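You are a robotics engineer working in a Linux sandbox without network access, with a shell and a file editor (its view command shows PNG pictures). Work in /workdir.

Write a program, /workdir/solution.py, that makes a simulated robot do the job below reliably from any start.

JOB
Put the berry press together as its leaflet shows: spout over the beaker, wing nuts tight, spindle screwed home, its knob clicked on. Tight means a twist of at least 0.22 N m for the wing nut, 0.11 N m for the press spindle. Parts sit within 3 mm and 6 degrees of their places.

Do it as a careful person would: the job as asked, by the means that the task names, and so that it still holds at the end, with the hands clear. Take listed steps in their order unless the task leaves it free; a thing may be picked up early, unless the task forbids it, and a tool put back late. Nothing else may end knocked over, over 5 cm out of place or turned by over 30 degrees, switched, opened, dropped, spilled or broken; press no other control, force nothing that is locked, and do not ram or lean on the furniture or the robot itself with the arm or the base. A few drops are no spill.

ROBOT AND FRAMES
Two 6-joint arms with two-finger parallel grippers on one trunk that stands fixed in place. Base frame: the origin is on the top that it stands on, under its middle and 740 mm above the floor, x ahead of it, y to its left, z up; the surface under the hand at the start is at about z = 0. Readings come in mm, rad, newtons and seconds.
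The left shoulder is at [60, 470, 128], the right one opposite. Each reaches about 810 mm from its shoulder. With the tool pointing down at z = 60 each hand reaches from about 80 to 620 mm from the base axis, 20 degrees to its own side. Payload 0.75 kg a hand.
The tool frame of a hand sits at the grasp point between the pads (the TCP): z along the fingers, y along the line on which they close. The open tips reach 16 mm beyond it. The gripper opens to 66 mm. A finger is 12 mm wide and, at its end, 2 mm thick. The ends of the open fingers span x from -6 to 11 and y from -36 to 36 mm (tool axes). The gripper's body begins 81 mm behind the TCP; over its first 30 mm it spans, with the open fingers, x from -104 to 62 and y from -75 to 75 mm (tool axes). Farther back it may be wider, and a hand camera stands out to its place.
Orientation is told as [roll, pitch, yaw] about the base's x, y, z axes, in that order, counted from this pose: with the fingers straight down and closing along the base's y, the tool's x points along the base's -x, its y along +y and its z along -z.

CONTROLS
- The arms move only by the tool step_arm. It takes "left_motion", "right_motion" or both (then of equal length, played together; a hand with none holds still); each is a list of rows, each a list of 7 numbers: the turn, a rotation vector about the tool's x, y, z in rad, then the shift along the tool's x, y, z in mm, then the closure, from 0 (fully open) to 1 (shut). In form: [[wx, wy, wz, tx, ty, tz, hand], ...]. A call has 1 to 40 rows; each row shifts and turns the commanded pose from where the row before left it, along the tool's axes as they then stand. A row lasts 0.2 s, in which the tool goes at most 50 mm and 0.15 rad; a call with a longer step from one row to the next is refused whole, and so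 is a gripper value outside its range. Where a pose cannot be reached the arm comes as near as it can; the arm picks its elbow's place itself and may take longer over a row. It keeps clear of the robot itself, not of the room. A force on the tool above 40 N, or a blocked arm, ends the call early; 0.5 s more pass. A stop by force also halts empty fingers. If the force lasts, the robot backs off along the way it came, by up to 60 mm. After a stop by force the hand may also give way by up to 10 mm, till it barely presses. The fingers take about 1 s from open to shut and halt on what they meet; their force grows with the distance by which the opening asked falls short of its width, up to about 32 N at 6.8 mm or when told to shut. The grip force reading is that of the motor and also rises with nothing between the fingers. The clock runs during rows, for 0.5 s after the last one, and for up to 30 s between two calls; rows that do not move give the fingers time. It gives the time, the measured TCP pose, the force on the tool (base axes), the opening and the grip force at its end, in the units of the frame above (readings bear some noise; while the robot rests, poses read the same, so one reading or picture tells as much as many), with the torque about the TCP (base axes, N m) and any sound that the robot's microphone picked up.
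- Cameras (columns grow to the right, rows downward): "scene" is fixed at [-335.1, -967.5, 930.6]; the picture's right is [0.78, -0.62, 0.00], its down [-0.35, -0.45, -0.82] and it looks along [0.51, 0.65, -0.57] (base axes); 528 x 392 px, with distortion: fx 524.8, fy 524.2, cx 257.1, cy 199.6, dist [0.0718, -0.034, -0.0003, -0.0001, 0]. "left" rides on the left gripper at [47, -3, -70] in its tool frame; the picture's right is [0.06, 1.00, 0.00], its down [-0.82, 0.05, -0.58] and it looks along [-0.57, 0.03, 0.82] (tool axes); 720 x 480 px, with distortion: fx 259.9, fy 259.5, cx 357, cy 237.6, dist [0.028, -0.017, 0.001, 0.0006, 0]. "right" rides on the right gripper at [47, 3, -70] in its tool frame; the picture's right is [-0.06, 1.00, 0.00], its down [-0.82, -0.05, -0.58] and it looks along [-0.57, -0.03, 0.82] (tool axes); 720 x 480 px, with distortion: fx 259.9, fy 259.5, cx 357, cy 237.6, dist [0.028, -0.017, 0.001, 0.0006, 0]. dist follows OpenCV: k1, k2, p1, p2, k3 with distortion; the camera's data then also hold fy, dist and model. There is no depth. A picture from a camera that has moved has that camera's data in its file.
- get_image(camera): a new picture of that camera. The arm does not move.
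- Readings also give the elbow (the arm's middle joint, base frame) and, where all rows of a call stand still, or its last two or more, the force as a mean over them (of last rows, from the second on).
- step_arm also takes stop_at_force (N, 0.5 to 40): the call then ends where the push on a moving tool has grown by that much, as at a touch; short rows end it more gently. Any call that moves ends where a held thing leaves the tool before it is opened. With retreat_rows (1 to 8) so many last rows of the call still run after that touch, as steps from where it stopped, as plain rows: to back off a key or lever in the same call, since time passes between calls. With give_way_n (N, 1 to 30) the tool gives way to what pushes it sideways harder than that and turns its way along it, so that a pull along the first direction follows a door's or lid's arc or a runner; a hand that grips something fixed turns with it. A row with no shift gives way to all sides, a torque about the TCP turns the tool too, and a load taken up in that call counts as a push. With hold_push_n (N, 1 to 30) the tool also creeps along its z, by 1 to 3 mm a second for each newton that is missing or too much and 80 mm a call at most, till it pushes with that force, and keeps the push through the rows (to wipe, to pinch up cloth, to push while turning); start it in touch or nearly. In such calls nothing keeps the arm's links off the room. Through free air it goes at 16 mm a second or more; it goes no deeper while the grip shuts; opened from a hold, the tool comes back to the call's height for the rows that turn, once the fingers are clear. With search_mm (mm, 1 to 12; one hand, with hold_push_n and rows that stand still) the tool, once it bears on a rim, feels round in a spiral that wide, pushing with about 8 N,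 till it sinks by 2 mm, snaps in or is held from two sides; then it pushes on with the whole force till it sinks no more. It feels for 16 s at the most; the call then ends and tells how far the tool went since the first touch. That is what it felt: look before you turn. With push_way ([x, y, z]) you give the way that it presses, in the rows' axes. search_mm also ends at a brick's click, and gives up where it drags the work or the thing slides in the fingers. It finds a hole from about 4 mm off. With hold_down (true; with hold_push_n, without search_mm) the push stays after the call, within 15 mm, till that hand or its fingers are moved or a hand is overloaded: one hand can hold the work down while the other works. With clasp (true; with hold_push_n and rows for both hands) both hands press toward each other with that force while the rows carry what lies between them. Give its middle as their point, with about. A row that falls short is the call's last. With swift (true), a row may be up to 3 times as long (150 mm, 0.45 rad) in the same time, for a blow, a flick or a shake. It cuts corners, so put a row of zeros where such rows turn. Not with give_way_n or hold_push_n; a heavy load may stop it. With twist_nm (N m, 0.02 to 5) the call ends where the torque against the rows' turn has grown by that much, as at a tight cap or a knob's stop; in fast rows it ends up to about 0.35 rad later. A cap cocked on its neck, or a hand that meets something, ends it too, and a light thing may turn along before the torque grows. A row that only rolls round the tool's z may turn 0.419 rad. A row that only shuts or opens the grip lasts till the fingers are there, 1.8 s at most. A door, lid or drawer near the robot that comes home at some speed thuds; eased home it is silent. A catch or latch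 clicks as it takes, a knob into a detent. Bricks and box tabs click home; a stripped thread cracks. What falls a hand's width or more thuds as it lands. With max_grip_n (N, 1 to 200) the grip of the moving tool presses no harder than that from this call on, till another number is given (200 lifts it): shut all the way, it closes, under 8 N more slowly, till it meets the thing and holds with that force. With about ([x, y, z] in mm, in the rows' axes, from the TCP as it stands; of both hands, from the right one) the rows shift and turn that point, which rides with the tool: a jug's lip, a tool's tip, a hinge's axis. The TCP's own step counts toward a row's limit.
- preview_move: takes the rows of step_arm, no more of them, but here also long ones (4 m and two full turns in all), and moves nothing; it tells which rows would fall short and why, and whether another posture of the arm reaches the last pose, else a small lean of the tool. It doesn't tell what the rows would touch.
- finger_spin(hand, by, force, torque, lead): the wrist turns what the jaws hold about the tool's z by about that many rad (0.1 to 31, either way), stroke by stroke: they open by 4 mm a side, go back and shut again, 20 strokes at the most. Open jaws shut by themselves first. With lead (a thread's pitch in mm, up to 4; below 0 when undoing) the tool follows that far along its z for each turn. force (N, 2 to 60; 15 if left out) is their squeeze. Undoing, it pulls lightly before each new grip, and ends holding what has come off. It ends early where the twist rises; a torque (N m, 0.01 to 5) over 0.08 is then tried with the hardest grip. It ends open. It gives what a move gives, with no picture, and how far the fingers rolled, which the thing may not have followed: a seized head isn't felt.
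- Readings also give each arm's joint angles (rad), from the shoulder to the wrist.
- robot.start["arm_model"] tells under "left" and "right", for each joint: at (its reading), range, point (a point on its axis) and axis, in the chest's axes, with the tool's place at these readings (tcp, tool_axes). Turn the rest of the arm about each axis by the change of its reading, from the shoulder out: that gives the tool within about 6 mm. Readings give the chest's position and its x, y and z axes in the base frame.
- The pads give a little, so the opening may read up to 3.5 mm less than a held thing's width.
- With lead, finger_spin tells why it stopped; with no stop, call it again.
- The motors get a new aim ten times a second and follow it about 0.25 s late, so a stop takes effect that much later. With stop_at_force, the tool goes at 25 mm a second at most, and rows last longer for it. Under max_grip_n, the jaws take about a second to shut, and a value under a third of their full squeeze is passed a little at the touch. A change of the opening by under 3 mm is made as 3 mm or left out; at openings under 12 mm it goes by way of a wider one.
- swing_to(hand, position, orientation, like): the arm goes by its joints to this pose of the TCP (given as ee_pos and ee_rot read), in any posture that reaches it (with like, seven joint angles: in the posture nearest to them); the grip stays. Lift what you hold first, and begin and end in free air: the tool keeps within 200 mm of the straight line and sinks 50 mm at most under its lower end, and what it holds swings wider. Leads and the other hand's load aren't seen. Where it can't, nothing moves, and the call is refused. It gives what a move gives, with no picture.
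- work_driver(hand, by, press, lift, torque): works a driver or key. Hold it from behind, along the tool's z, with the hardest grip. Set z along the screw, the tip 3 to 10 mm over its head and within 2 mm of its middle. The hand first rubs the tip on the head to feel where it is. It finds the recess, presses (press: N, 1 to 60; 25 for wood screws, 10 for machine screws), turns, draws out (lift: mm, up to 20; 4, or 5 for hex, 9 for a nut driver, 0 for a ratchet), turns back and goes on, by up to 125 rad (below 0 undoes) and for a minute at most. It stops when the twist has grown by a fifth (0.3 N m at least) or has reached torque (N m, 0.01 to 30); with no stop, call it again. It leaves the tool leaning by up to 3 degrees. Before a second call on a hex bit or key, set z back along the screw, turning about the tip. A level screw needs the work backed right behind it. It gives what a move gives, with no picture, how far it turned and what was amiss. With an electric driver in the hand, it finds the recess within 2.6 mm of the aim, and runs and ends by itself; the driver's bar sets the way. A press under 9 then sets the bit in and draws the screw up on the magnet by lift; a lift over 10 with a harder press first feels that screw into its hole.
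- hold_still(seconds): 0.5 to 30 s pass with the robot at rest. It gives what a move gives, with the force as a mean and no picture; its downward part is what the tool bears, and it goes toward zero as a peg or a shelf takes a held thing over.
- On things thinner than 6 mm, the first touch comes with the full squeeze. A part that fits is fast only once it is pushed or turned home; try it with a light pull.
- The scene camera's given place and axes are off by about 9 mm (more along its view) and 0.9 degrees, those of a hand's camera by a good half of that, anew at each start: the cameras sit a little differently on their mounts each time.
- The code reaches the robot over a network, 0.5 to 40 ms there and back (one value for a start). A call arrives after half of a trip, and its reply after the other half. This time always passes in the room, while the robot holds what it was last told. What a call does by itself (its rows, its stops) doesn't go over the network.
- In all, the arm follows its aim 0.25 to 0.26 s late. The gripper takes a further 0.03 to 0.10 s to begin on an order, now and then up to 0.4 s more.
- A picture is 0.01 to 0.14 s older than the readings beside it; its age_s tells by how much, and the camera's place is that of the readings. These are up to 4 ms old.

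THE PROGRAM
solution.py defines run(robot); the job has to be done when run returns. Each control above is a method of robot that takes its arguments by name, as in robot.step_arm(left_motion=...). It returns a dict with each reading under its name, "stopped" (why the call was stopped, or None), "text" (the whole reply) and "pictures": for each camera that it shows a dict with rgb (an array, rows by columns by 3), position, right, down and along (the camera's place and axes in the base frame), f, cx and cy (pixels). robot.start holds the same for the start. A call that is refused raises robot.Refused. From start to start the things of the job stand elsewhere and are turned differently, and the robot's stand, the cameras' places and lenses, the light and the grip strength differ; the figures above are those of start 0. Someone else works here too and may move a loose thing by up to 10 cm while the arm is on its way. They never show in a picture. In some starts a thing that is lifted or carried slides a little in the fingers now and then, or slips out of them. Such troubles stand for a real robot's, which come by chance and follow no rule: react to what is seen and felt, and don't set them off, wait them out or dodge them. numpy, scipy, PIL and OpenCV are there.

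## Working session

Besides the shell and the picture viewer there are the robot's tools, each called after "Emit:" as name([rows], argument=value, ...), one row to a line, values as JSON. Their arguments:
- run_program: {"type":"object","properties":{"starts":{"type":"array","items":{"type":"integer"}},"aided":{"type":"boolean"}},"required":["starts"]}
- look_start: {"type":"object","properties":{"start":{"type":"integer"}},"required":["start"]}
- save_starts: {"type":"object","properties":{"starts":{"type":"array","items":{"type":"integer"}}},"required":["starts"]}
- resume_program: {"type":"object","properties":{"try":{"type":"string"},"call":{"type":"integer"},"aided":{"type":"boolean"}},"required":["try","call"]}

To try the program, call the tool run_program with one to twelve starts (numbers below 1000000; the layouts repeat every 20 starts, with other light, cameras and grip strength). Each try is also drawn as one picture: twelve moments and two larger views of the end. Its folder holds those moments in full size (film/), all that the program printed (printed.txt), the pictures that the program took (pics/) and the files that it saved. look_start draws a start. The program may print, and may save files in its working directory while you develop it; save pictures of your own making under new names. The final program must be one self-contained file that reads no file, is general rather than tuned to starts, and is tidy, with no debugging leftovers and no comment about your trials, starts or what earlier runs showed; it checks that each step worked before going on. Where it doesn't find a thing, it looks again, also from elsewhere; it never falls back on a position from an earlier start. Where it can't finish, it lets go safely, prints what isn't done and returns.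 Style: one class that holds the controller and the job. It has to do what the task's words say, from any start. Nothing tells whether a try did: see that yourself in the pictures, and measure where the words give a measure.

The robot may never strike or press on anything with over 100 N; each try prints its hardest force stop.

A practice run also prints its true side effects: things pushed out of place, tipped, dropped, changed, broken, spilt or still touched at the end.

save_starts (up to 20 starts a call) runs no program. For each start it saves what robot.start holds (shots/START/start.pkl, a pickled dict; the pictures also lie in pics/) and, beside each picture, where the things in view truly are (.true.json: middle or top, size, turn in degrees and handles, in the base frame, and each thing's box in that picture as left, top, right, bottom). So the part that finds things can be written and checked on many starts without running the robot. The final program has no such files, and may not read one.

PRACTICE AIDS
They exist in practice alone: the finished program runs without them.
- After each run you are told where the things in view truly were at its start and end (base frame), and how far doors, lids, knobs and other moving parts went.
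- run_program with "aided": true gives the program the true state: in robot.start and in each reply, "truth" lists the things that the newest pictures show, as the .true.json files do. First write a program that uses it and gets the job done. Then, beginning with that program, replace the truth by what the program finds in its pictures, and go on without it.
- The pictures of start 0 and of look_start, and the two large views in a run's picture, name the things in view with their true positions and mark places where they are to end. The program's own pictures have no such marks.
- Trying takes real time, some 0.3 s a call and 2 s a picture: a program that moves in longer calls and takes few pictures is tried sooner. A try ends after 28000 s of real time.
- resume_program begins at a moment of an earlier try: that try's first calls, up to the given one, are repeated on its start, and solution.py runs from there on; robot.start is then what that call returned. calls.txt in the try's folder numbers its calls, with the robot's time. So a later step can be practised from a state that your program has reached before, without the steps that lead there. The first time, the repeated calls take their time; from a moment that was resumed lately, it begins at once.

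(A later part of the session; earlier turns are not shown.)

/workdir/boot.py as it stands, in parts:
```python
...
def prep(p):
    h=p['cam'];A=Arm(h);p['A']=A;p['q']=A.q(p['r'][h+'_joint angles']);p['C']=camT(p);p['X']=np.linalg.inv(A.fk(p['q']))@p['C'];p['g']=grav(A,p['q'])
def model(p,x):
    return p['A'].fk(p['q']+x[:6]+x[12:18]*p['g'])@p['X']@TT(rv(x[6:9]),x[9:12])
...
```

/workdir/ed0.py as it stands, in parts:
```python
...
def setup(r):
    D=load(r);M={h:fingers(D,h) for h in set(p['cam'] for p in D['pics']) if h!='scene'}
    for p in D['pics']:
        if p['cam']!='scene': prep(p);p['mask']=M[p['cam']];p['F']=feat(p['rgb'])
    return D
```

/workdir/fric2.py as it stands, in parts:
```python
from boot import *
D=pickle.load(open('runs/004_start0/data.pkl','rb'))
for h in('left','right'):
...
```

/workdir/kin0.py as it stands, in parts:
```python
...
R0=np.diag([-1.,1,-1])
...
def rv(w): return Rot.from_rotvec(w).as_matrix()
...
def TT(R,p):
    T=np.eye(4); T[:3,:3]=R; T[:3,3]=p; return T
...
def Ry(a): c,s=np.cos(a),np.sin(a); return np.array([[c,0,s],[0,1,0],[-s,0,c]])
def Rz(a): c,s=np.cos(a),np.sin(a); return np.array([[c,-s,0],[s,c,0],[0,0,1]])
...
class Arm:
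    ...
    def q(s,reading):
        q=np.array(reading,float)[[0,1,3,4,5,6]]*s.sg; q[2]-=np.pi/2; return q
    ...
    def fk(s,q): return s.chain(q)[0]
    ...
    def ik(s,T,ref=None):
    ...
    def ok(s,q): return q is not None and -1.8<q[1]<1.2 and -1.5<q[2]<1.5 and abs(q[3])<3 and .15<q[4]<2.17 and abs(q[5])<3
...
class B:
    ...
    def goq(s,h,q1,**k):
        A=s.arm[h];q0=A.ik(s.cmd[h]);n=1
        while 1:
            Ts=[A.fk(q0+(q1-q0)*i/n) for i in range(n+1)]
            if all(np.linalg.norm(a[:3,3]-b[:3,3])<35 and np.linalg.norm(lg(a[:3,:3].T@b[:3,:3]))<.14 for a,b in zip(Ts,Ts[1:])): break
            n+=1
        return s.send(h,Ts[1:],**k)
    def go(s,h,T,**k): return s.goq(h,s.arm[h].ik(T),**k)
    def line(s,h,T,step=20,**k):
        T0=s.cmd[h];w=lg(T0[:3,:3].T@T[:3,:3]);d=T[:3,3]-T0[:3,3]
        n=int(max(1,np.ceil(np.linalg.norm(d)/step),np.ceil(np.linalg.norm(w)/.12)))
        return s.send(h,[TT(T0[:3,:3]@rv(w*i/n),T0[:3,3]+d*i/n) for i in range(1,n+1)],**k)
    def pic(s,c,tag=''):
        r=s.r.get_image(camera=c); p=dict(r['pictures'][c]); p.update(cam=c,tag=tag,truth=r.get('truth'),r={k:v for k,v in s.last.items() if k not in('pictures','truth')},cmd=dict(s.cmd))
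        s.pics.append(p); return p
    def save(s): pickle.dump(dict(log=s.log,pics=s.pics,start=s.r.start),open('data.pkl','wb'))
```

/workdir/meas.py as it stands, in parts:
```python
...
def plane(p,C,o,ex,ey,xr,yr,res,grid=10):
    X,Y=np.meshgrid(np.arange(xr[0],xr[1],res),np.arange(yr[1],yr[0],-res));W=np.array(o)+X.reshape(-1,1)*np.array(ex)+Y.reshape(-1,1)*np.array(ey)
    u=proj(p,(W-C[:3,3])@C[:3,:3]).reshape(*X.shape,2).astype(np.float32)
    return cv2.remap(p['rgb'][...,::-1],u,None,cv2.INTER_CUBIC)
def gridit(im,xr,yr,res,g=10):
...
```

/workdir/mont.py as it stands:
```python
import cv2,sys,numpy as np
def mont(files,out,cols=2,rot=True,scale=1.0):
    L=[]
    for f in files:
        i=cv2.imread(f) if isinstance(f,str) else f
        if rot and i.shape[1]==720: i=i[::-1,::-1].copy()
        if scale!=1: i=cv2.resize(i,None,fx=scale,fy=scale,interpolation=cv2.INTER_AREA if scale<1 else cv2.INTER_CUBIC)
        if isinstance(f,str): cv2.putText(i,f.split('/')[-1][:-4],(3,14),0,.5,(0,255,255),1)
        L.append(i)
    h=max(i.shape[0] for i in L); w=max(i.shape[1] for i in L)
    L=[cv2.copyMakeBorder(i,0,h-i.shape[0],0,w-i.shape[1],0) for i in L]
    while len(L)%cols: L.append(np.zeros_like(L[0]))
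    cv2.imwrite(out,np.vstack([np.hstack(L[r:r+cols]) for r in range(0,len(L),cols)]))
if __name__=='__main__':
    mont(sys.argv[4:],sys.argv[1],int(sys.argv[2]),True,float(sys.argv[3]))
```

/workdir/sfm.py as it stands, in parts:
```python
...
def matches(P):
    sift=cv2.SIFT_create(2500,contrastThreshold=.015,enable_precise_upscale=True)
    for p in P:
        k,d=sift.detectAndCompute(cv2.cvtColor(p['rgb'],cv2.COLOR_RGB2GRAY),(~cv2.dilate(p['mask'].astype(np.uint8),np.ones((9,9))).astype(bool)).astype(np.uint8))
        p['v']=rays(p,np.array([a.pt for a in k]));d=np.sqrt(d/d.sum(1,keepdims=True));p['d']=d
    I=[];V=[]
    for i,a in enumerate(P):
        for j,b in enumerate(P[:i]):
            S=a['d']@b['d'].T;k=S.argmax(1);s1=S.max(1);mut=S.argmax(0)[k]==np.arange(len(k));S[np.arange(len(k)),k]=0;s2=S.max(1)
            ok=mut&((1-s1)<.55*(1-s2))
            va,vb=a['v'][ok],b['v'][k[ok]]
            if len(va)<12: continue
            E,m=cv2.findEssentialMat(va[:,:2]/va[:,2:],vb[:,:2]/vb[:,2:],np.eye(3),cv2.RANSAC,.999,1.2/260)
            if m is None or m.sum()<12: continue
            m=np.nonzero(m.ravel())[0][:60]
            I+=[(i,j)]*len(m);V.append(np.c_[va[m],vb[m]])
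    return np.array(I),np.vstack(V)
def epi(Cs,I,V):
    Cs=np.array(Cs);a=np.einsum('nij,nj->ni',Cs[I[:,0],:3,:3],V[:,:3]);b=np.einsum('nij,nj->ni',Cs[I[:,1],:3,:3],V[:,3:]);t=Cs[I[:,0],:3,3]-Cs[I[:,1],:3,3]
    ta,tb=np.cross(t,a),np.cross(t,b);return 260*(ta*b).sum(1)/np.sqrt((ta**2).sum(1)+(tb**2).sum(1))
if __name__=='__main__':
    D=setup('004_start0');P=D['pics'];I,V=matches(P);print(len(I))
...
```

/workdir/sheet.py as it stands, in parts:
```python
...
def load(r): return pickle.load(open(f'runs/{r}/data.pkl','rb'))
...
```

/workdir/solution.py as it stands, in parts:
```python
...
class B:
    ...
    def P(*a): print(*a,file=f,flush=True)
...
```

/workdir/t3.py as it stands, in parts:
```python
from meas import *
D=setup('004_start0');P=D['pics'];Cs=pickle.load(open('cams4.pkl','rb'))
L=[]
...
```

```bash
cd /workdir; cat runs/005*/log.txt | cut -c1-420; tail -22 runs/006*/log.txt | cut -c1-200
```

```text
{'stopped': None, 'text': 'every row is in reach', 'every row is in reach': '', 'pictures': {}}
time_s: 1.2
left_ee_pos: [396.2, 470.2, 267.9]
left_ee_rot:  ['stopped', 'text', 'time_s', 'left_ee_pos', 'left_ee_rot', 'left_ft_force', 'left_wrist_torque', 'left_width', 'left_gripper_force', 'left_joint angles', 'left_elbow', 'right_ee_pos', 'right_ee_rot', 'right_ft_force', 'right_wrist_torque', 'right_width', 'right_gripper_force', 'right_joint angles', 'right_elbow', 'chest position', 'chest axes', 'pictures']
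after swing [-0.06  1.11 -0.08 -0.17  0.36 -0.18]
2 [ 0.12 -0.26  0.39 -0.22 -0.2   0.06] [ 0.12 -0.26  0.39 -0.22 -0.2   0.06] [0.71, 0.27, 1.8] [0.02, -0.17, 0.03]
0.5 [-0.27 -0.24  0.52 -0.21 -0.42 -0.38] [-0.27 -0.19  0.52 -0.09 -0.42 -0.38] [0.39, -0.05, 1.17] [0.05, -0.17, 0.0]
0.25 [-0.23 -0.09  0.44 -0.23 -0.38 -0.41] [-0.23 -0.09  0.44 -0.17 -0.27 -0.41] [-0.24, -0.27, 0.65] [0.06, -0.14, 0.01]
0.25 [-0.37  0.06  0.19 -0.31 -0.23 -0.48] [-0.25  0.06  0.3  -0.31 -0.23 -0.48] [0.77, 0.22, 1.56] [0.06, -0.13, 0.03]
-0.25 [-0.    0.31  0.55 -0.06  0.02 -0.29] [-0.12  0.31  0.55 -0.06  0.02 -0.29] [-2.29, -1.09, -0.69] [0.08, -0.15, 0.0]
-0.25 [-0.04  0.56  0.8   0.19  0.16 -0.27] [-0.04  0.56  0.69  0.08  0.04 -0.27] [-0.25, 0.19, -1.23] [-0.02, 0.05, -0.02]
-0.25 [ 0.21  0.81  0.94  0.04  0.01 -0.13] [ 0.09  0.81  0.94  0.04 -0.11 -0.13] [0.74, 0.94, -1.13] [-0.07, 0.17, 0.0]
-0.25 [ 0.06  1.06  1.02  0.12  0.14 -0.06] [ 0.06  0.94  0.9   0.12  0.14 -0.06] [-0.17, 0.13, -2.31] [0.01, 0.16, -0.03]
-0.25 [-0.09  0.96  0.92  0.26  0.22 -0.32] [-0.09  0.96  0.87  0.26  0.22 -0.32] [0.48, 0.53, -2.54] [-0.03, 0.11, 0.0]
-0.25 [ 0.16  0.81  0.77 -0.01  0.3  -0.07] [ 0.16  0.76  0.77 -0.01  0.18 -0.07] [0.77, 0.73, -1.42] [-0.06, 0.14, -0.01]
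-0.5 [ 0.14  1.14  0.7  -0.03  0.4   0.03] [ 0.14  0.91  0.7  -0.03  0.17 -0.03] [1.7, 1.0, -1.06] [-0.07, 0.16, 0.01]
-2 [ 0.02  0.85  1.1   0.08  0.28 -0.04] [ 0.02  0.85  1.1   0.08  0.16 -0.15] [0.35, 0.71, -2.43] [-0.06, 0.18, -0.01]
0.5 [-0.25  0.35  0.6  -0.19 -0.22 -0.36] [-0.08  0.35  0.48 -0.19  0.06 -0.13] [-1.1, -1.01, -1.92] [0.03, -0.18, 0.02]
0.5 [-0.35  0.14  0.1  -0.11 -0.04 -0.58] [-0.35  0.25  0.1   0.   -0.04 -0.58] [0.26, -0.11, 1.14] [0.01, -0.14, 0.03]
0.5 [-0.28 -0.08  0.23 -0.1  -0.25 -0.45] [-0.28 -0.08  0.28 -0.1  -0.25 -0.45] [0.63, 0.16, 1.62] [0.0, -0.11, 0.06]
5 [ 0.23  0.14 -0.02 -0.11 -0.32  0.17] [ 0.23  0.25  0.1  -0.11 -0.32  0.17] [0.22, -0.05, 1.3] [0.07, -0.16, 0.04]
-5 [0.13 1.13 0.91 0.19 0.38 0.24] [0.13 1.13 0.68 0.19 0.38 0.24] [0.25, 0.5, -2.96] [0.06, 0.09, 0.02]
held [0.13 0.95 0.4  0.07 0.38 0.24]
[200, -400, 60] -2 [-0.04  0.67  0.77  0.22  0.06 -0.44]
[200, -400, 60] 2 [ 0.25 -0.01  0.03 -0.11 -0.33 -0.04]
[480, -300, 200] -2 [ 0.07  1.96  0.9   0.22  0.41 -0.15]
[480, -300, 200] 2 [ 0.08  0.19  0.1  -0.17 -0.27 -0.03]
[300, -150, 270] -2 [0.38 1.97 0.16 0.22 0.91 0.15]
[300, -150, 270] 2 [-0.02  0.37 -0.18 -0.11 -0.11 -0.02]
None [154.6, -328.0, 49.6] [1.3, 0.0, 3.6] 71.9
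[154.5, -328.1, 49.5] [0.6, -0.3, 2.5] 72.9
[150.9, -333.4, 64.5] [-0.7, 1.2, -3.6] 73.8
[152.2, -330.3, 104.3] [0.7, 0.4, -2.6] 74.8
{'stopped': None, 'text': 'every row is in reach', 'every row is in reach': '', 'pictures': {}}
time_s: 1.3
left_ee_pos: [300.6, 470.4, 324.8]
left_ee_rot:  ['stopped', 'text', 'time_s', 'left_ee_pos', 'left_ee_rot', 'left_ft_force', 'left_wrist_torque', 'left_width', 'left_gripper_force', 'left_joint angles', 'left_elbow', 'right_ee_pos', 'right_ee_rot', 'right_ft_force', 'right_wrist_torque', 'right_width', 'right_gripper_force', 'right_joint angles', 'right_elbow', 'chest position', 'chest axes', 'pictures']
after swing [-0.06  0.14 -0.08 -0.11  0.36 -0.06]
2 [ 0.06 -0.15  0.22 -0.11 -0.32 -0.06] [ 0.06 -0.15  0.22 -0.11 -0.2  -0.06] [0.32, -0.04, 1.26] [0.02, -0.17, 0.0]
0.5 [-0.04  0.16 -0.11 -0.09 -0.02 -0.16] [-0.04  0.16  0.   -0.09 -0.02 -0.16] [-0.16, -0.43, 1.11] [0.03, -0.17, 0.03]
0.25 [-0.23 -0.04  0.15 -0.17 -0.09 -0.41] [-0.23 -0.04  0.15 -0.17 -0.09 -0.41] [0.59, 0.21, 1.47] [-0.01, -0.09, 0.01]
0.25 [-0.08 -0.17  0.3  -0.08 -0.23 -0.25] [-0.08 -0.17  0.3  -0.08 -0.23 -0.25] [0.27, -0.49, 1.55] [0.03, -0.1, 0.02]
-0.25 [ 0.17  0.19  0.55 -0.06  0.02 -0.  ] [ 0.17  0.19  0.55 -0.06  0.02 -0.  ] [-0.92, -0.81, -0.02] [0.02, 0.06, -0.03]
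-0.25 [ 0.02  0.44  0.8   0.08  0.27 -0.16] [ 0.02  0.44  0.8   0.08  0.27 -0.16] [-0.37, 0.26, -1.1] [-0.06, 0.15, 0.02]
-0.25 [ 0.21  0.69  0.94  0.16  0.01 -0.02] [ 0.21  0.58  0.83  0.04  0.01 -0.02] [-0.8, 0.05, -1.68] [-0.05, 0.2, -0.02]
-0.25 [0.34 0.83 0.67 0.12 0.26 0.12] [0.34 0.83 0.62 0.12 0.26 0.12] [-0.66, 0.21, -1.51] [-0.04, 0.11, -0.01]
-0.25 [0.48 1.08 0.64 0.03 0.51 0.31] [0.48 1.08 0.52 0.03 0.51 0.31] [0.2, 0.67, -2.13] [-0.02, 0.18, -0.02]
-0.25 [0.33 1.04 0.77 0.1  0.3  0.16] [0.33 1.04 0.77 0.1  0.3  0.16] [0.94, 1.1, -1.5] [-0.03, 0.13, 0.01]
-0.5 [0.37 0.91 0.99 0.2  0.28 0.14] [0.26 0.91 0.87 0.09 0.28 0.14] [0.47, 0.7, -2.73] [-0.01, 0.06, -0.03]
-2 [0.02 1.14 0.81 0.2  0.45 0.02] [0.02 1.14 0.69 0.08 0.39 0.02] [0.5, 0.91, -1.97] [0.03, 0.2, 0.01]
0.5 [-0.08  0.52  0.19 -0.19 -0.11 -0.08] [-0.08  0.52  0.31 -0.19  0.06 -0.08] [1.4, 0.59, -0.29] [0.04, -0.13, 0.0]
0.5 [-0.23  0.02  0.21 -0.11  0.08 -0.35] [-0.23  0.02  0.21  0.    0.08 -0.23] [0.9, 0.11, 1.56] [-0.02, -0.12, 0.02]
0.5 [-0.33  0.04 -0.    0.02  0.15 -0.45] [-0.33  0.15 -0.    0.02  0.27 -0.45] [-0.75, -0.46, 0.27] [-0.01, -0.15, -0.01]
5 [ 0.05 -0.09 -0.02 -0.29 -0.21 -0.06] [ 0.05  0.25  0.1  -0.11 -0.15 -0.06] [-0.11, -0.2, 1.1] [0.05, -0.18, -0.01]
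-5 [0.13 0.95 0.91 0.19 0.27 0.13] [0.13 0.95 0.8  0.19 0.15 0.13] [0.97, 0.67, -1.34] [-0.02, 0.14, -0.05]
held [0.07 0.72 0.57 0.19 0.09 0.07]
[200, -400, 60] -2 [-0.04  0.44  1.17 -0.01 -0.11  0.01]
[200, -400, 60] 2 [ 0.25  0.27 -0.15 -0.29 -0.22  0.25]
[480, -300, 200] -2 [-0.04  1.85  0.78  0.22  0.36 -0.04]
[480, -300, 200] 2 [-0.15  0.37 -0.19  0.    0.13 -0.15]
[300, -150, 270] -2 [0.26 1.74 0.73 0.28 0.23 0.09]
[300, -150, 270] 2 [-0.02  0.03  0.22  0.   -0.17 -0.13]
None [151.8, -327.1, 49.5] [0.6, 0.3, 2.4] 69.6
[151.7, -327.2, 49.3] [1.1, 0.7, 2.3] 70.5
[149.7, -330.6, 62.7] [1.2, 2.0, -4.4] 71.4
[149.7, -330.5, 102.7] [1.3, 1.0, -3.8] 72.3tail: cannot open 'runs/006*/log.txt' for reading: No such file or directory
```

```bash
cd /workdir; cat > t4.py <<'E'
from meas import *
D=setup('004_start0');P=D['pics'];Cs=pickle.load(open('cams4.pkl','rb'))
def crop(i,c,s,res):
    p,C=P[i],Cs[i];d=np.array(c)-C[:3,3];d/=np.linalg.norm(d);ex=np.cross(d,[0,0,1.]);ex/=np.linalg.norm(ex);ey=np.cross(ex,d)
    im=gridit(plane(p,C,c,ex,ey,(-s,s),(-s,s),res),(-s,s),(-s,s),res);cv2.putText(im,'%d el%d az%d d%d'%(i,np.degrees(np.arcsin(-d[2])),np.degrees(np.arctan2(d[1],d[0])),np.linalg.norm(np.array(c)-C[:3,3])),(30,12),0,.45,(255,255,255));return im
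if __name__=='__main__':
  L=[crop(i,[350,249,21],52,.26) for i in range(78,84)]+[crop(i,[207,-89,17],26,.13) for i in range(36,42)]
  mont(L,'v/a.png',4,rot=False)
E
python3 t4.py
```

```text
(no output)
```

View /workdir/v/a.png

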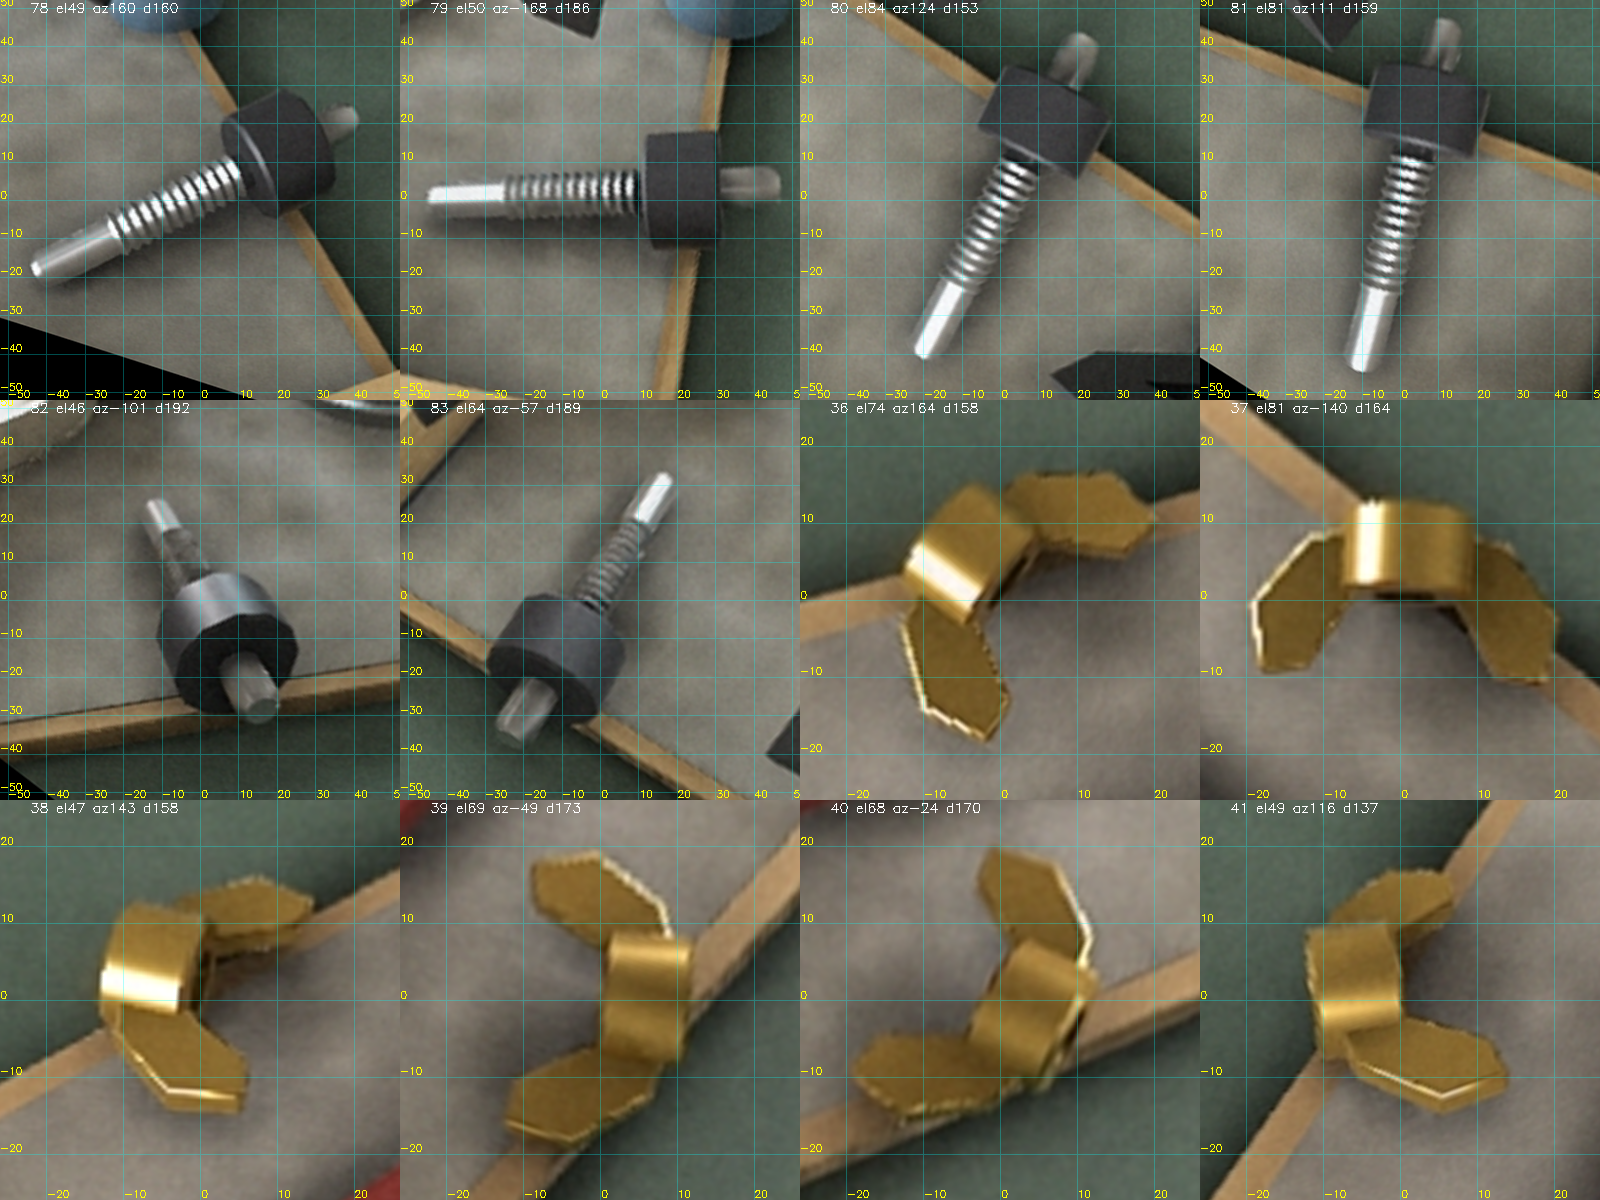

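```bash
cd /workdir; cat kin0.py > solution.py; cat >> solution.py <<'E'
G=np.array([[x,y,z] for x,y,z in [(0,36,16),(0,-36,16),(0,0,16),(0,75,-70),(0,-75,-70),(0,55,-30),(0,-55,-30),(62,25,-70),(62,-25,-70),(-104,25,-81),(-104,-25,-81),(-60,0,-81),(0,0,-90),(40,60,-85),(40,-60,-85),(-40,60,-85),(-40,-60,-85),(0,0,-150),(0,0,-200),(0,45,-10),(0,-45,-10),(0,65,-50),(0,-65,-50)]],float)
CYL=[(240,273,25,50),(422,122,58,30),(350,122,20,30),(256,135,38,33),(422,-258,46,79),(479,-420,38,15),(479,-420,12,71),(232,-306,28,32),(441,239,39,39),(349,249,45,40),(380,-73,68,75),(380,12,8,208),(380,-158,8,208),(325,-308,30,31),(325,-250,30,31),(325,-370,30,31),(0,0,100,600)]
def free(T):
    P=G@T[:3,:3].T+T[:3,3]
    if (P[:,2]<32).any(): return False
    for x,y,r,z in CYL:
        if ((np.hypot(P[:,0]-x,P[:,1]-y)<r+(30 if r==8 else 15))&(P[:,2]<z+15)).any(): return False
    for y in(12,-158):
        Q=(np.array([[380,y,z] for z in range(60,215,10)])-T[:3,3])@T[:3,:3]
        if ((abs(Q[:,1])<85)&(Q[:,0]>-115)&(Q[:,0]<72)&(Q[:,2]<-40)).any() or ((abs(Q[:,1])<75)&(abs(Q[:,0])<35)&(Q[:,2]<30)).any(): return False
    return not ((P[:,1]>0)&(P[:,0]>495+P[:,2]*.5)&(P[:,2]<300)).any()
OFF={'right':np.radians([-0.96,-0.27,-0.27,2.56,0.71,1.44])+np.radians([0,.5,.4,0,0,0]),'left':np.radians([-0.1,-0.17,0.04,0.24,-0.36,-0.71])+np.radians([0,.5,.4,0,0,0])}
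def run(robot):
    b=B(robot); rng=np.random.default_rng(1)
    home={'right':TT(R0,[280,-400,280]),'left':TT(R0,[280,440,280])}
    for h,T in home.items():
        b.last=robot.swing_to(hand=h,position=list(T[:3,3]),orientation=[0,0,0]);b.cmd[h]=T
    cam=TT(np.array([[0,1,0],[-.817,0,-.575],[-.575,0,.817]]).T,[47,0,-70])
    def view(h,c,dist,el,tag,via=True):
        A=b.arm[h];q0=A.ik(b.cmd[h]);qh=A.ik(home[h])
        for k in range(60000):
            R=Rz(rng.uniform(-3,3))@rv([*rng.uniform(-.9,.9,2),0])@R0
            d=np.array([rng.uniform(-.15,.15),rng.uniform(-.55,-.1),1]);d=cam[:3,:3]@d/np.linalg.norm(d)
            if not el[0]<np.degrees(np.arcsin(-(R@d)[2]))<el[1]: continue
            T=TT(R,c-R@(cam[:3,3]+d*rng.uniform(*dist)*(1+k/100000)));q=A.ik(T)
            if not A.ok(q) or not free(T): continue
            if all(free(A.fk(q0+(q-q0)*t)) for t in np.linspace(.03,1,40)): break
            if all(free(A.fk(qh+(q-qh)*t)) for t in np.linspace(.03,1,40)) and all(free(A.fk(q0+(qh-q0)*t)) for t in np.linspace(.03,1,40)): b.goq(h,qh);break
        else: print('no',tag); return
        r=b.goq(h,q-OFF[h],hold=3)
        if r['stopped']: print(r['stopped'])
        b.pic(h,tag)
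    for h,parts in (('right',dict(table=(380,-73,60),ring=(278,-73,25),stud=(380,-158,190),basket=(422,-258,50),plate=(479,-420,40),bar=(325,-308,25),knob=(232,-306,20),nut=(205,-89,17))),('left',dict(pan=(410,122,20),disc=(256,135,20),beaker=(240,273,30),spindle=(349,249,21)))):
        for n,c in parts.items():
            for el in((5,30),(15,35),(30,50),(45,65),(75,90)):
                view(h,np.array(c),(150,190) if n in('table','pan','bar','basket') else (95,130),el,n)
        b.line(h,TT(b.cmd[h][:3,:3],b.cmd[h][:3,3]+[0,0,60])); b.go(h,home[h])
    # the right hand seen by the left
    for yaw,g in((0,0),(np.pi/2,0),(np.pi/2,1),(np.pi/4,1),(-np.pi/2,.5)):
        b.grip['right']=g;b.go('right',TT(Rz(yaw)@R0,[200,-40,260]),hold=6)
        if not yaw: b.go('left',TT(Rz(-np.pi/2)@Ry(-1.25)@R0,[200,170,385]),hold=3)
        b.last=robot.hold_still(seconds=.5);b.pic('left','hand');b.pic('right','own')
    b.save()
E
```

```text
(no output)
```

Emit:
run_program(starts=[0], aided=true)

```text
start 0: the program ran to its end; ended at 434 s after 177 calls; force stops 0; side effects: none; picture: runs/006_start0/film.png
truly, at the start (base frame, mm): press stand middle [342.0, -73.0, 109.0], turned -90.0 degrees; juice beaker middle [240.0, 273.0, 30.0], turned 68.0 degrees; juice pan middle [407.0, 122.0, 20.0], turned -90.0 degrees; drain disc middle [256.0, 135.0, 21.0], turned -25.0 degrees; stave basket middle [422.0, -258.0, 44.0], turned -90.0 degrees; pressing plate middle [479.0, -420.0, 40.0], turned 85.0 degrees; cross bar middle [325.0, -308.0, 20.0], turned -90.0 degrees; wing nut middle [505.0, -19.0, 11.0], turned -161.0 degrees; wing nut middle [205.0, -89.0, 17.0], turned 126.0 degrees; press spindle middle [349.0, 249.0, 21.0], turned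 -83.0 degrees; spindle knob middle [232.0, -306.0, 21.0], turned -122.0 degrees; spindle block middle [441.0, 239.0, 24.0], turned -90.0 degrees; berry press leaflet middle [614.0, 246.0, 133.0], turned -88.0 degrees; berry press board middle [347.0, -73.0, 5.0], turned -90.0 degrees
truly, at the end (base frame, mm): press stand middle [342.0, -73.0, 109.0], turned -90.0 degrees; juice beaker middle [240.0, 273.0, 30.0], turned 68.0 degrees; juice pan middle [407.0, 122.0, 20.0], turned -90.0 degrees; drain disc middle [256.0, 135.0, 21.0], turned -25.0 degrees; stave basket middle [422.0, -258.0, 44.0], turned -90.0 degrees; pressing plate middle [479.0, -420.0, 40.0], turned 85.0 degrees; cross bar middle [325.0, -308.0, 20.0], turned -90.0 degrees; wing nut middle [505.0, -19.0, 11.0], turned -161.0 degrees; wing nut middle [205.0, -89.0, 17.0], turned 126.0 degrees; press spindle middle [349.0, 249.0, 21.0], turned -83.0 degrees; spindle knob middle [232.0, -306.0, 21.0], turned -122.0 degrees; berry press board middle [347.0, -73.0, 5.0], turned -90.0 degrees; spindle block middle [441.0, 239.0, 24.0], turned -90.0 degrees
```

```bash
cd /workdir; sed -i 's/for j,b in enumerate(P\[:i\]):/for j,b in enumerate(P[:i]):\n            if a["C"][:3,2]@b["C"][:3,2]<.6 or np.linalg.norm(a["C"][:3,3]-b["C"][:3,3])>350: continue/' sfm.py; cat > t5.py <<'E'
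from sfm import *
import scipy.sparse as sp
P=setup('004_start0')['pics']+[p for p in setup('006_start0')['pics'] if p['tag'] not in('hand','own')]
for p in P: del p['F']
I,V=matches(P);print(len(P),len(I));n=len(P)
x=pickle.load(open('sfm.pkl','rb'))[2];d=np.zeros((n,6))
sig=np.tile(np.r_[[.05]*6,[.01]*3,[6]*3,[.003]*3,[.01]*3],2);side=np.array([p['cam']=='left' for p in P])
def cam(i,dq,dx=0):
    p=P[i];y=(x[:18] if p['cam']=='right' else x[18:])+dx;y[:6]+=dq;return model(p,y)
for it in range(6):
    Cs=[cam(i,d[i]) for i in range(n)];r=epi(Cs,I,V);w=1/(1+(r/(.5 if it>1 else 1.5))**2)/.5**2
    rows=[];cols=[];vals=[]
    for j in range(18):
        C2=Cs+[cam(i,d[i],1e-5*np.eye(18)[j]) for i in range(n)]
        for k in(0,1):
            I2=I.copy();I2[:,k]+=n;g=(epi(C2,I2,V)-r)/1e-5
            rows.append(np.arange(len(I)));cols.append(6*n+18*side[I[:,k]]+j);vals.append(g)
            if j<6: rows.append(np.arange(len(I)));cols.append(I[:,k]*6+j);vals.append(g)
    J=sp.csr_matrix((np.concatenate(vals),(np.concatenate(rows),np.concatenate(cols))),shape=(len(I),6*n+36))
    pr=1/np.r_[np.full(6*n,.002),sig]**2
    H=(J.T@sp.diags(w)@J).toarray()+np.diag(pr);st=np.linalg.solve(H,J.T@(w*r)+pr*np.r_[d.ravel(),x]);d-=st[:6*n].reshape(n,6);x=x-st[6*n:];print(np.median(abs(r)))
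for y in(x[:18],x[18:]): print(np.degrees(y[:6]),np.degrees(y[6:9]),y[9:12],np.degrees(y[12:]))
print(np.degrees(d.std(0)),np.bincount(I.ravel())[90:])
Cs=[cam(i,d[i]) for i in range(n)];pickle.dump((Cs,x,d),open('cams46.pkl','wb'))
E
time python3 t5.py
cat > t6.py <<'E'
from meas import *
P=setup('004_start0')['pics']+[p for p in setup('006_start0')['pics'] if p['tag'] not in('hand','own')];Cs,X,_=pickle.load(open('cams46.pkl','rb'))
def idx(t): return [i for i in range(90,len(P)) if P[i]['tag']==t]
def side(i,c,xr,yr,res,g=10):
    p,C=P[i],Cs[i];c=np.array(c,float);d=c+[0,0,np.mean(yr)]-C[:3,3];d/=np.linalg.norm(d);ex=np.cross(d,[0,0,1.]);ex/=np.linalg.norm(ex)
    im=gridit(plane(p,C,c,ex,[0,0,1.],xr,yr,res),xr,yr,res,g);cv2.putText(im,'%d el%d az%d'%(i,np.degrees(np.arcsin(-d[2])),np.degrees(np.arctan2(d[1],d[0]))),(30,12),0,.45,(255,255,255));return im
def top(i,c,xr,yr,res,g=10): return gridit(plane(P[i],Cs[i],c,[0,-1,0],[1,0,0],xr,yr,res),xr,yr,res,g)
E
python3 -c "
from t6 import *
t=idx('table');s=idx('stud')
a=np.hstack([side(i,[380,-73,9],(-100,100),(-20,80),.25) for i in t[:2]])
b=np.hstack([side(i,[380,-158,9],(-20,20),(140,210),.125,5) for i in s[:3]]+[side(i,[278,-73,9],(-40,40),(-20,50),.125,5) for i in idx('ring')[:1]])
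cv2.imwrite('v/a.png',np.vstack([a,b]))"
```

```text
150 46054
0.21928677487290257
0.16487993841978132
0.16480276569503646
0.16147876019348234
0.16091155498135673
0.16088665129763108
[-1.03 -0.38 -0.    2.57  0.71  1.3 ] [-0.05  0.21  0.07] [-1.41 -3.9   1.19] [ 0.    0.01 -0.05  0.06  0.05  0.22]
[-0.15 -0.21 -0.34  0.39 -0.37 -1.65] [-0.49 -0.18 -0.01] [-3.43  3.8  -7.17] [ 0.    0.    0.07 -0.17 -0.09 -0.18]
[0.05 0.04 0.06 0.04 0.05 0.05] [  82  349  399   86  328  349  354  540  363  167 1384  910 1230  959  373  209  461   23  162   48   23  309  286   63   38  179  511  338  336  101   33  205  567
  237   80  347  340  920  685  523  659 1032 1082  107  135   37   55  249 1222   65  130  187  211  124   14   66   24  259  238   80]
real	1m47.577s
user	3m6.882s
sys	0m1.356s
```

View /workdir/v/a.png

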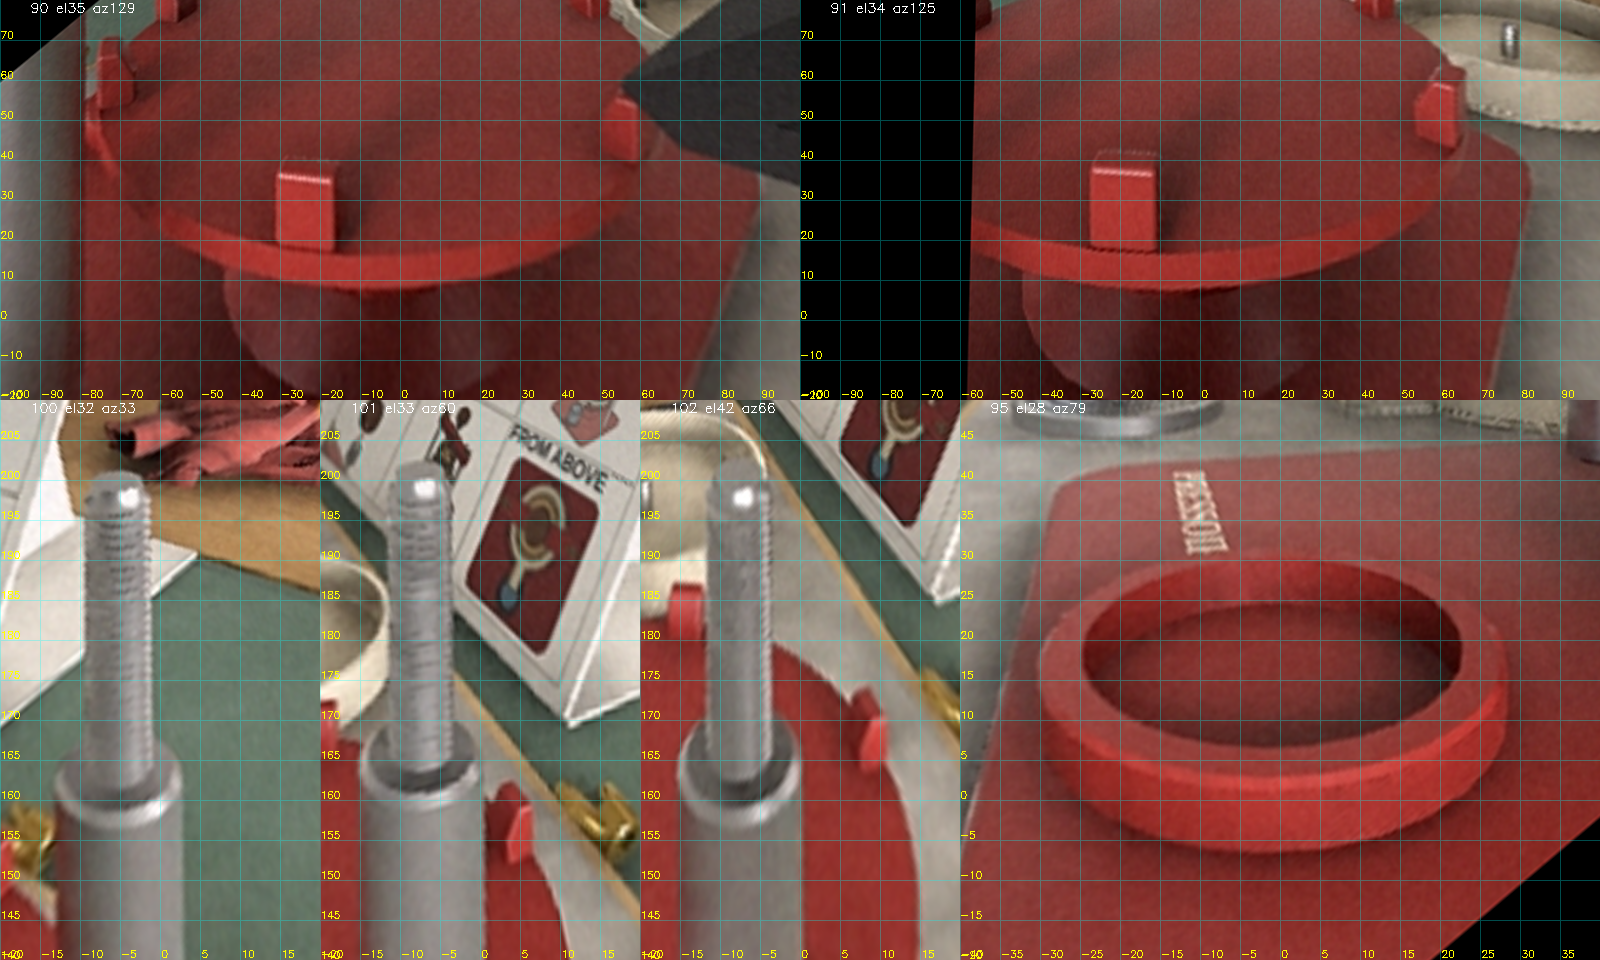

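```bash
cd /workdir; python3 -c "
from t6 import *
pan,disc,bk,ba,pl,bar,kn=[idx(t) for t in 'pan disc beaker basket plate bar knob'.split()]
r1=np.hstack([top(pan[4],[422,122,30],(-65,65),(-100,65),.33)[:500,:390],side(pan[0],[422,122,9],(-100,100),(-50,50),.2)])
r2=np.hstack([side(disc[0],[256,135,9],(-45,45),(-25,45),.2),side(bk[0],[240,273,9],(-30,30),(-15,55),.2),side(kn[0],[232,-306,9],(-32,32),(-25,45),.2),side(pl[0],[479,-420,9],(-44,44),(-25,80),.3)])
r3=np.hstack([side(ba[0],[422,-258,9],(-55,55),(-30,102),.3),top(ba[4],[422,-258,79],(-55,55),(-66,66),.3),top(bar[4],[325,-308,27],(-110,110),(-30,30),.3)[np.r_[0:200,np.zeros(240,int)]]])
r3[200:,734:]=side(bar[0],[325,-308,9],(-66,66),(-10,40),.18)[:240,:r3.shape[1]-734]
w=max(r.shape[1] for r in(r1,r2,r3))
cv2.imwrite('v/a.png',np.vstack([cv2.copyMakeBorder(r,0,0,0,w-r.shape[1],0) for r in(r1,r2,r3)]))
D=load('006_start0');H=[p for p in D['pics'] if p['tag']=='hand'];O=[p for p in D['pics'] if p['tag']=='own']
mont([H[0]['rgb'][...,::-1],H[1]['rgb'][...,::-1],H[2]['rgb'][...,::-1],O[2]['rgb'][...,::-1]],'v/b.png',2,scale=.9)
"
```

```text
(no output)
```

View /workdir/v/a.png

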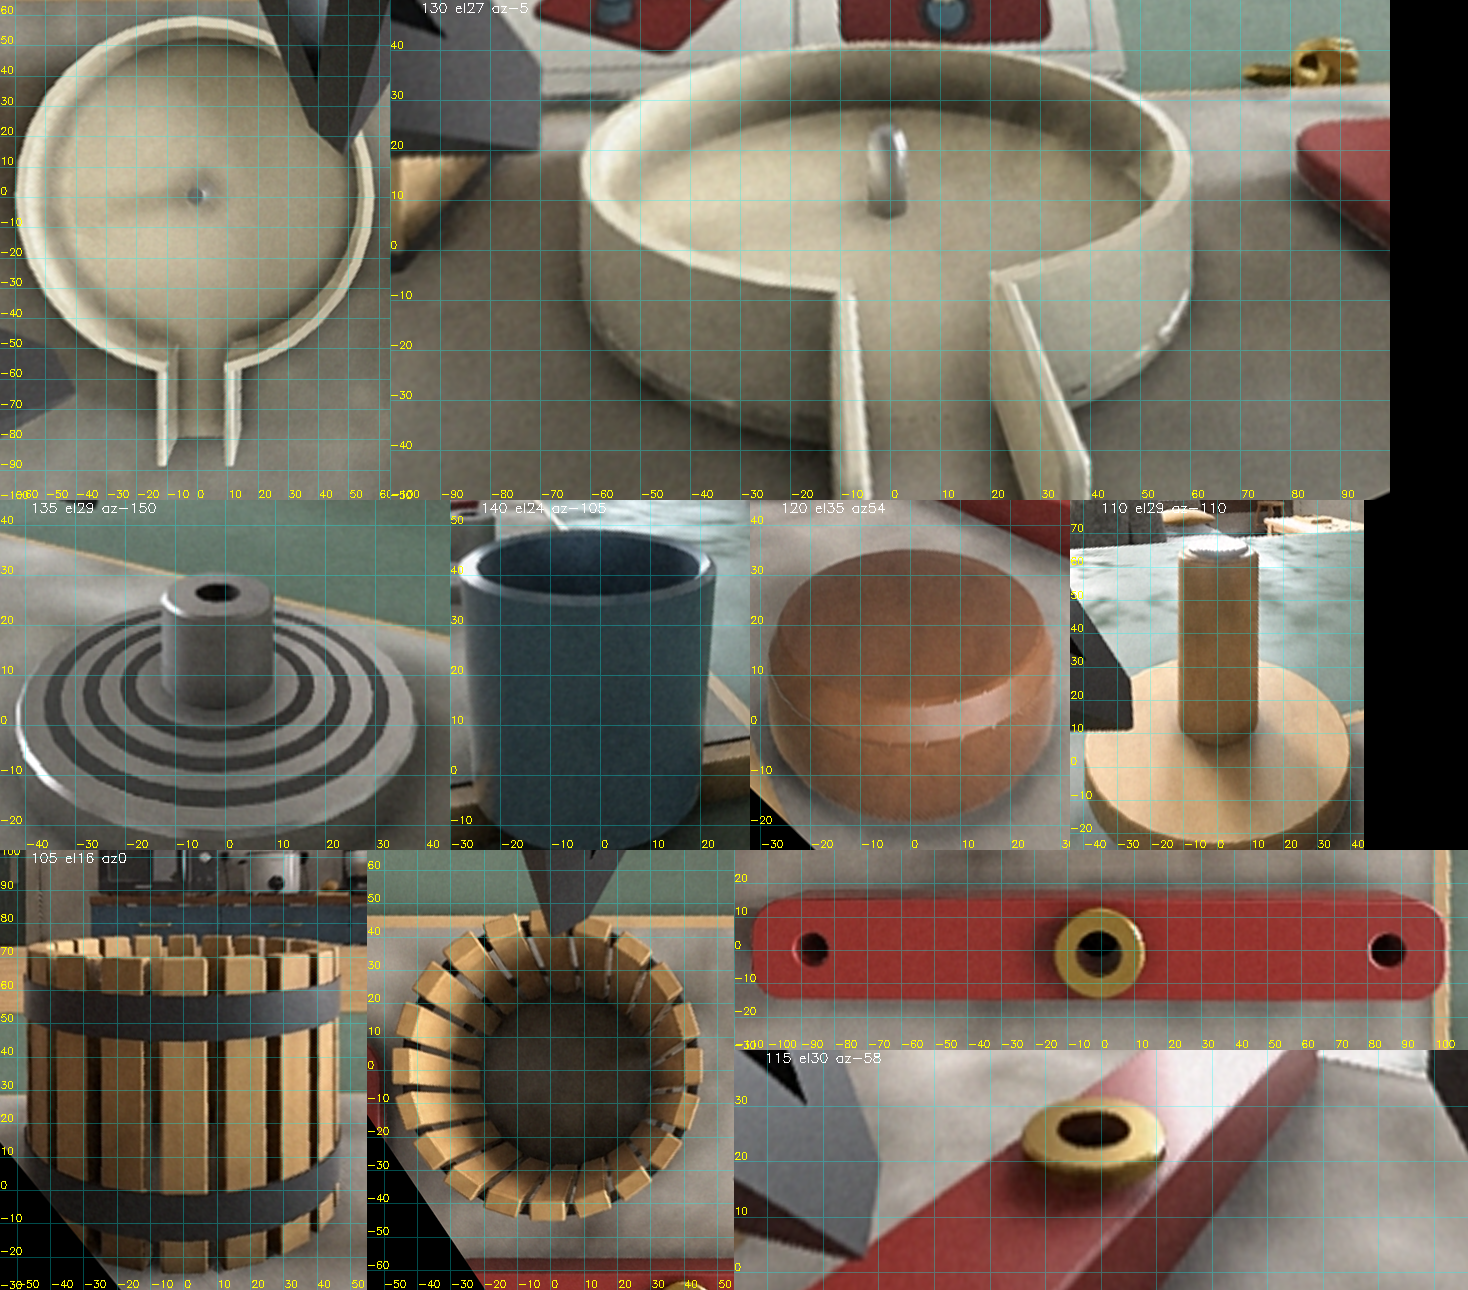

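View /workdir/v/b.png

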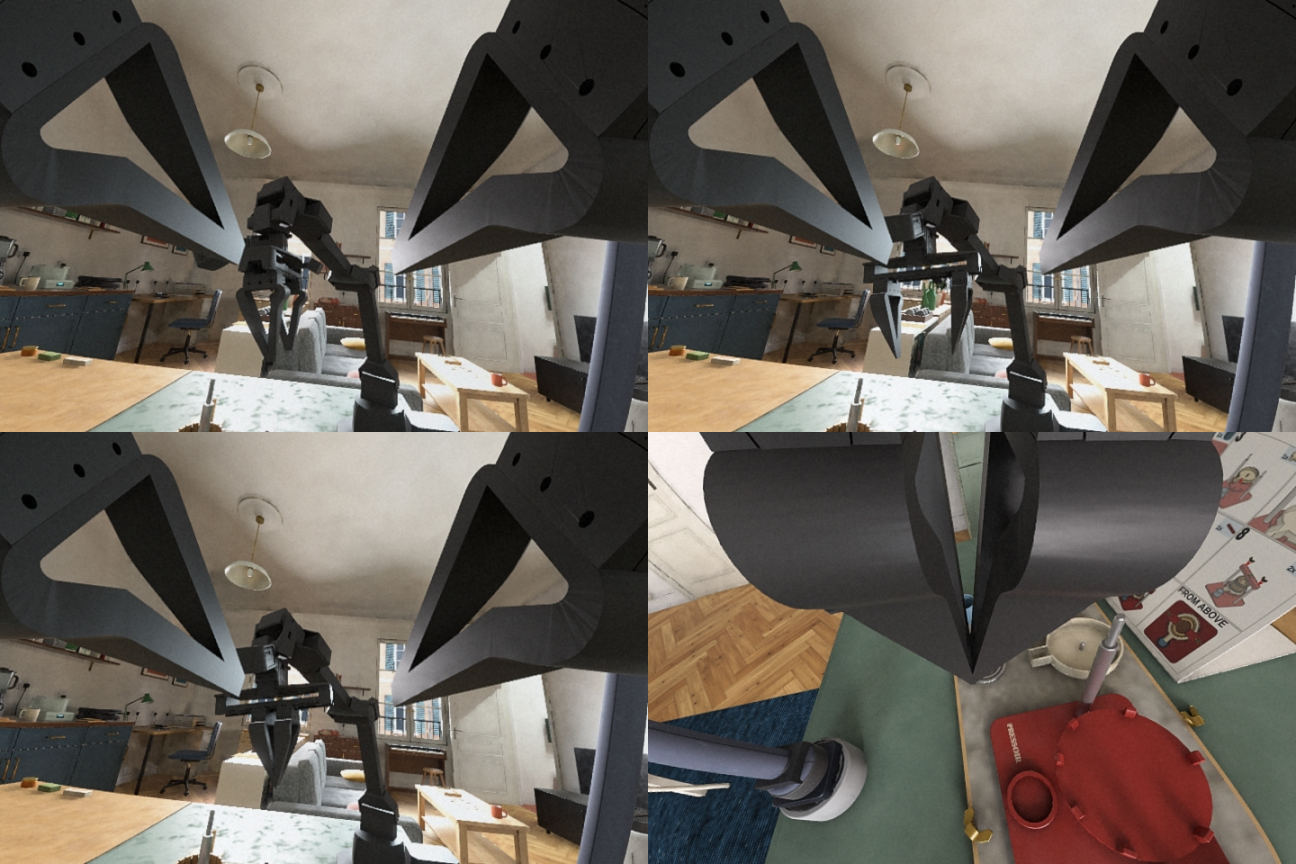

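```bash
cd /workdir; cat > t7.py <<'E'
from meas import *
Cs,X,_=pickle.load(open('cams46.pkl','rb'))
D=load('006_start0');H=[p for p in D['pics'] if p['tag']=='hand']
L=[]
for k,(ex,off) in zip((0,1,2),(([1,0,0],[0,33,0]),([0,1,0],[0,0,0]),([0,1,0],[0,0,0]))):
    p=H[k];prep(p);C=model(p,X[18:]);A=Arm('right');T=A.fk(A.q(p['r']['right_joint angles'])+X[:6])
    p['rgb']=(255*(p['rgb']/255)**.55).astype(np.uint8)
    print(np.linalg.inv(T)@C[:,3],p['r']['right_width'])
    xr=(-115,60) if k==0 else (-90,90)
    L.append(gridit(plane(p,C,T[:3,3]+T[:3,:3]@off,T[:3,:3]@ex,-T[:3,2],xr,(-25,225),.33),xr,(-25,225),.33))
cv2.imwrite('v/a.png',np.hstack(L))
for s in range(20):
    d=pickle.load(open(f'shots/{s}/start.pkl','rb'))
    L+=[cv2.resize(d['pictures'][h]['rgb'][...,::-1],None,fx=.36,fy=.36,interpolation=cv2.INTER_AREA) for h in('left','right')]
mont(L[3:39],'v/b.png',6,rot=False)
E
python3 t7.py
```

```text
[ 99.73 308.17 -31.94   1.  ] 65.9
[-305.79  103.73  -34.25    1.  ] 65.9
[-306.71  101.66  -33.9     1.  ] 0.0
```

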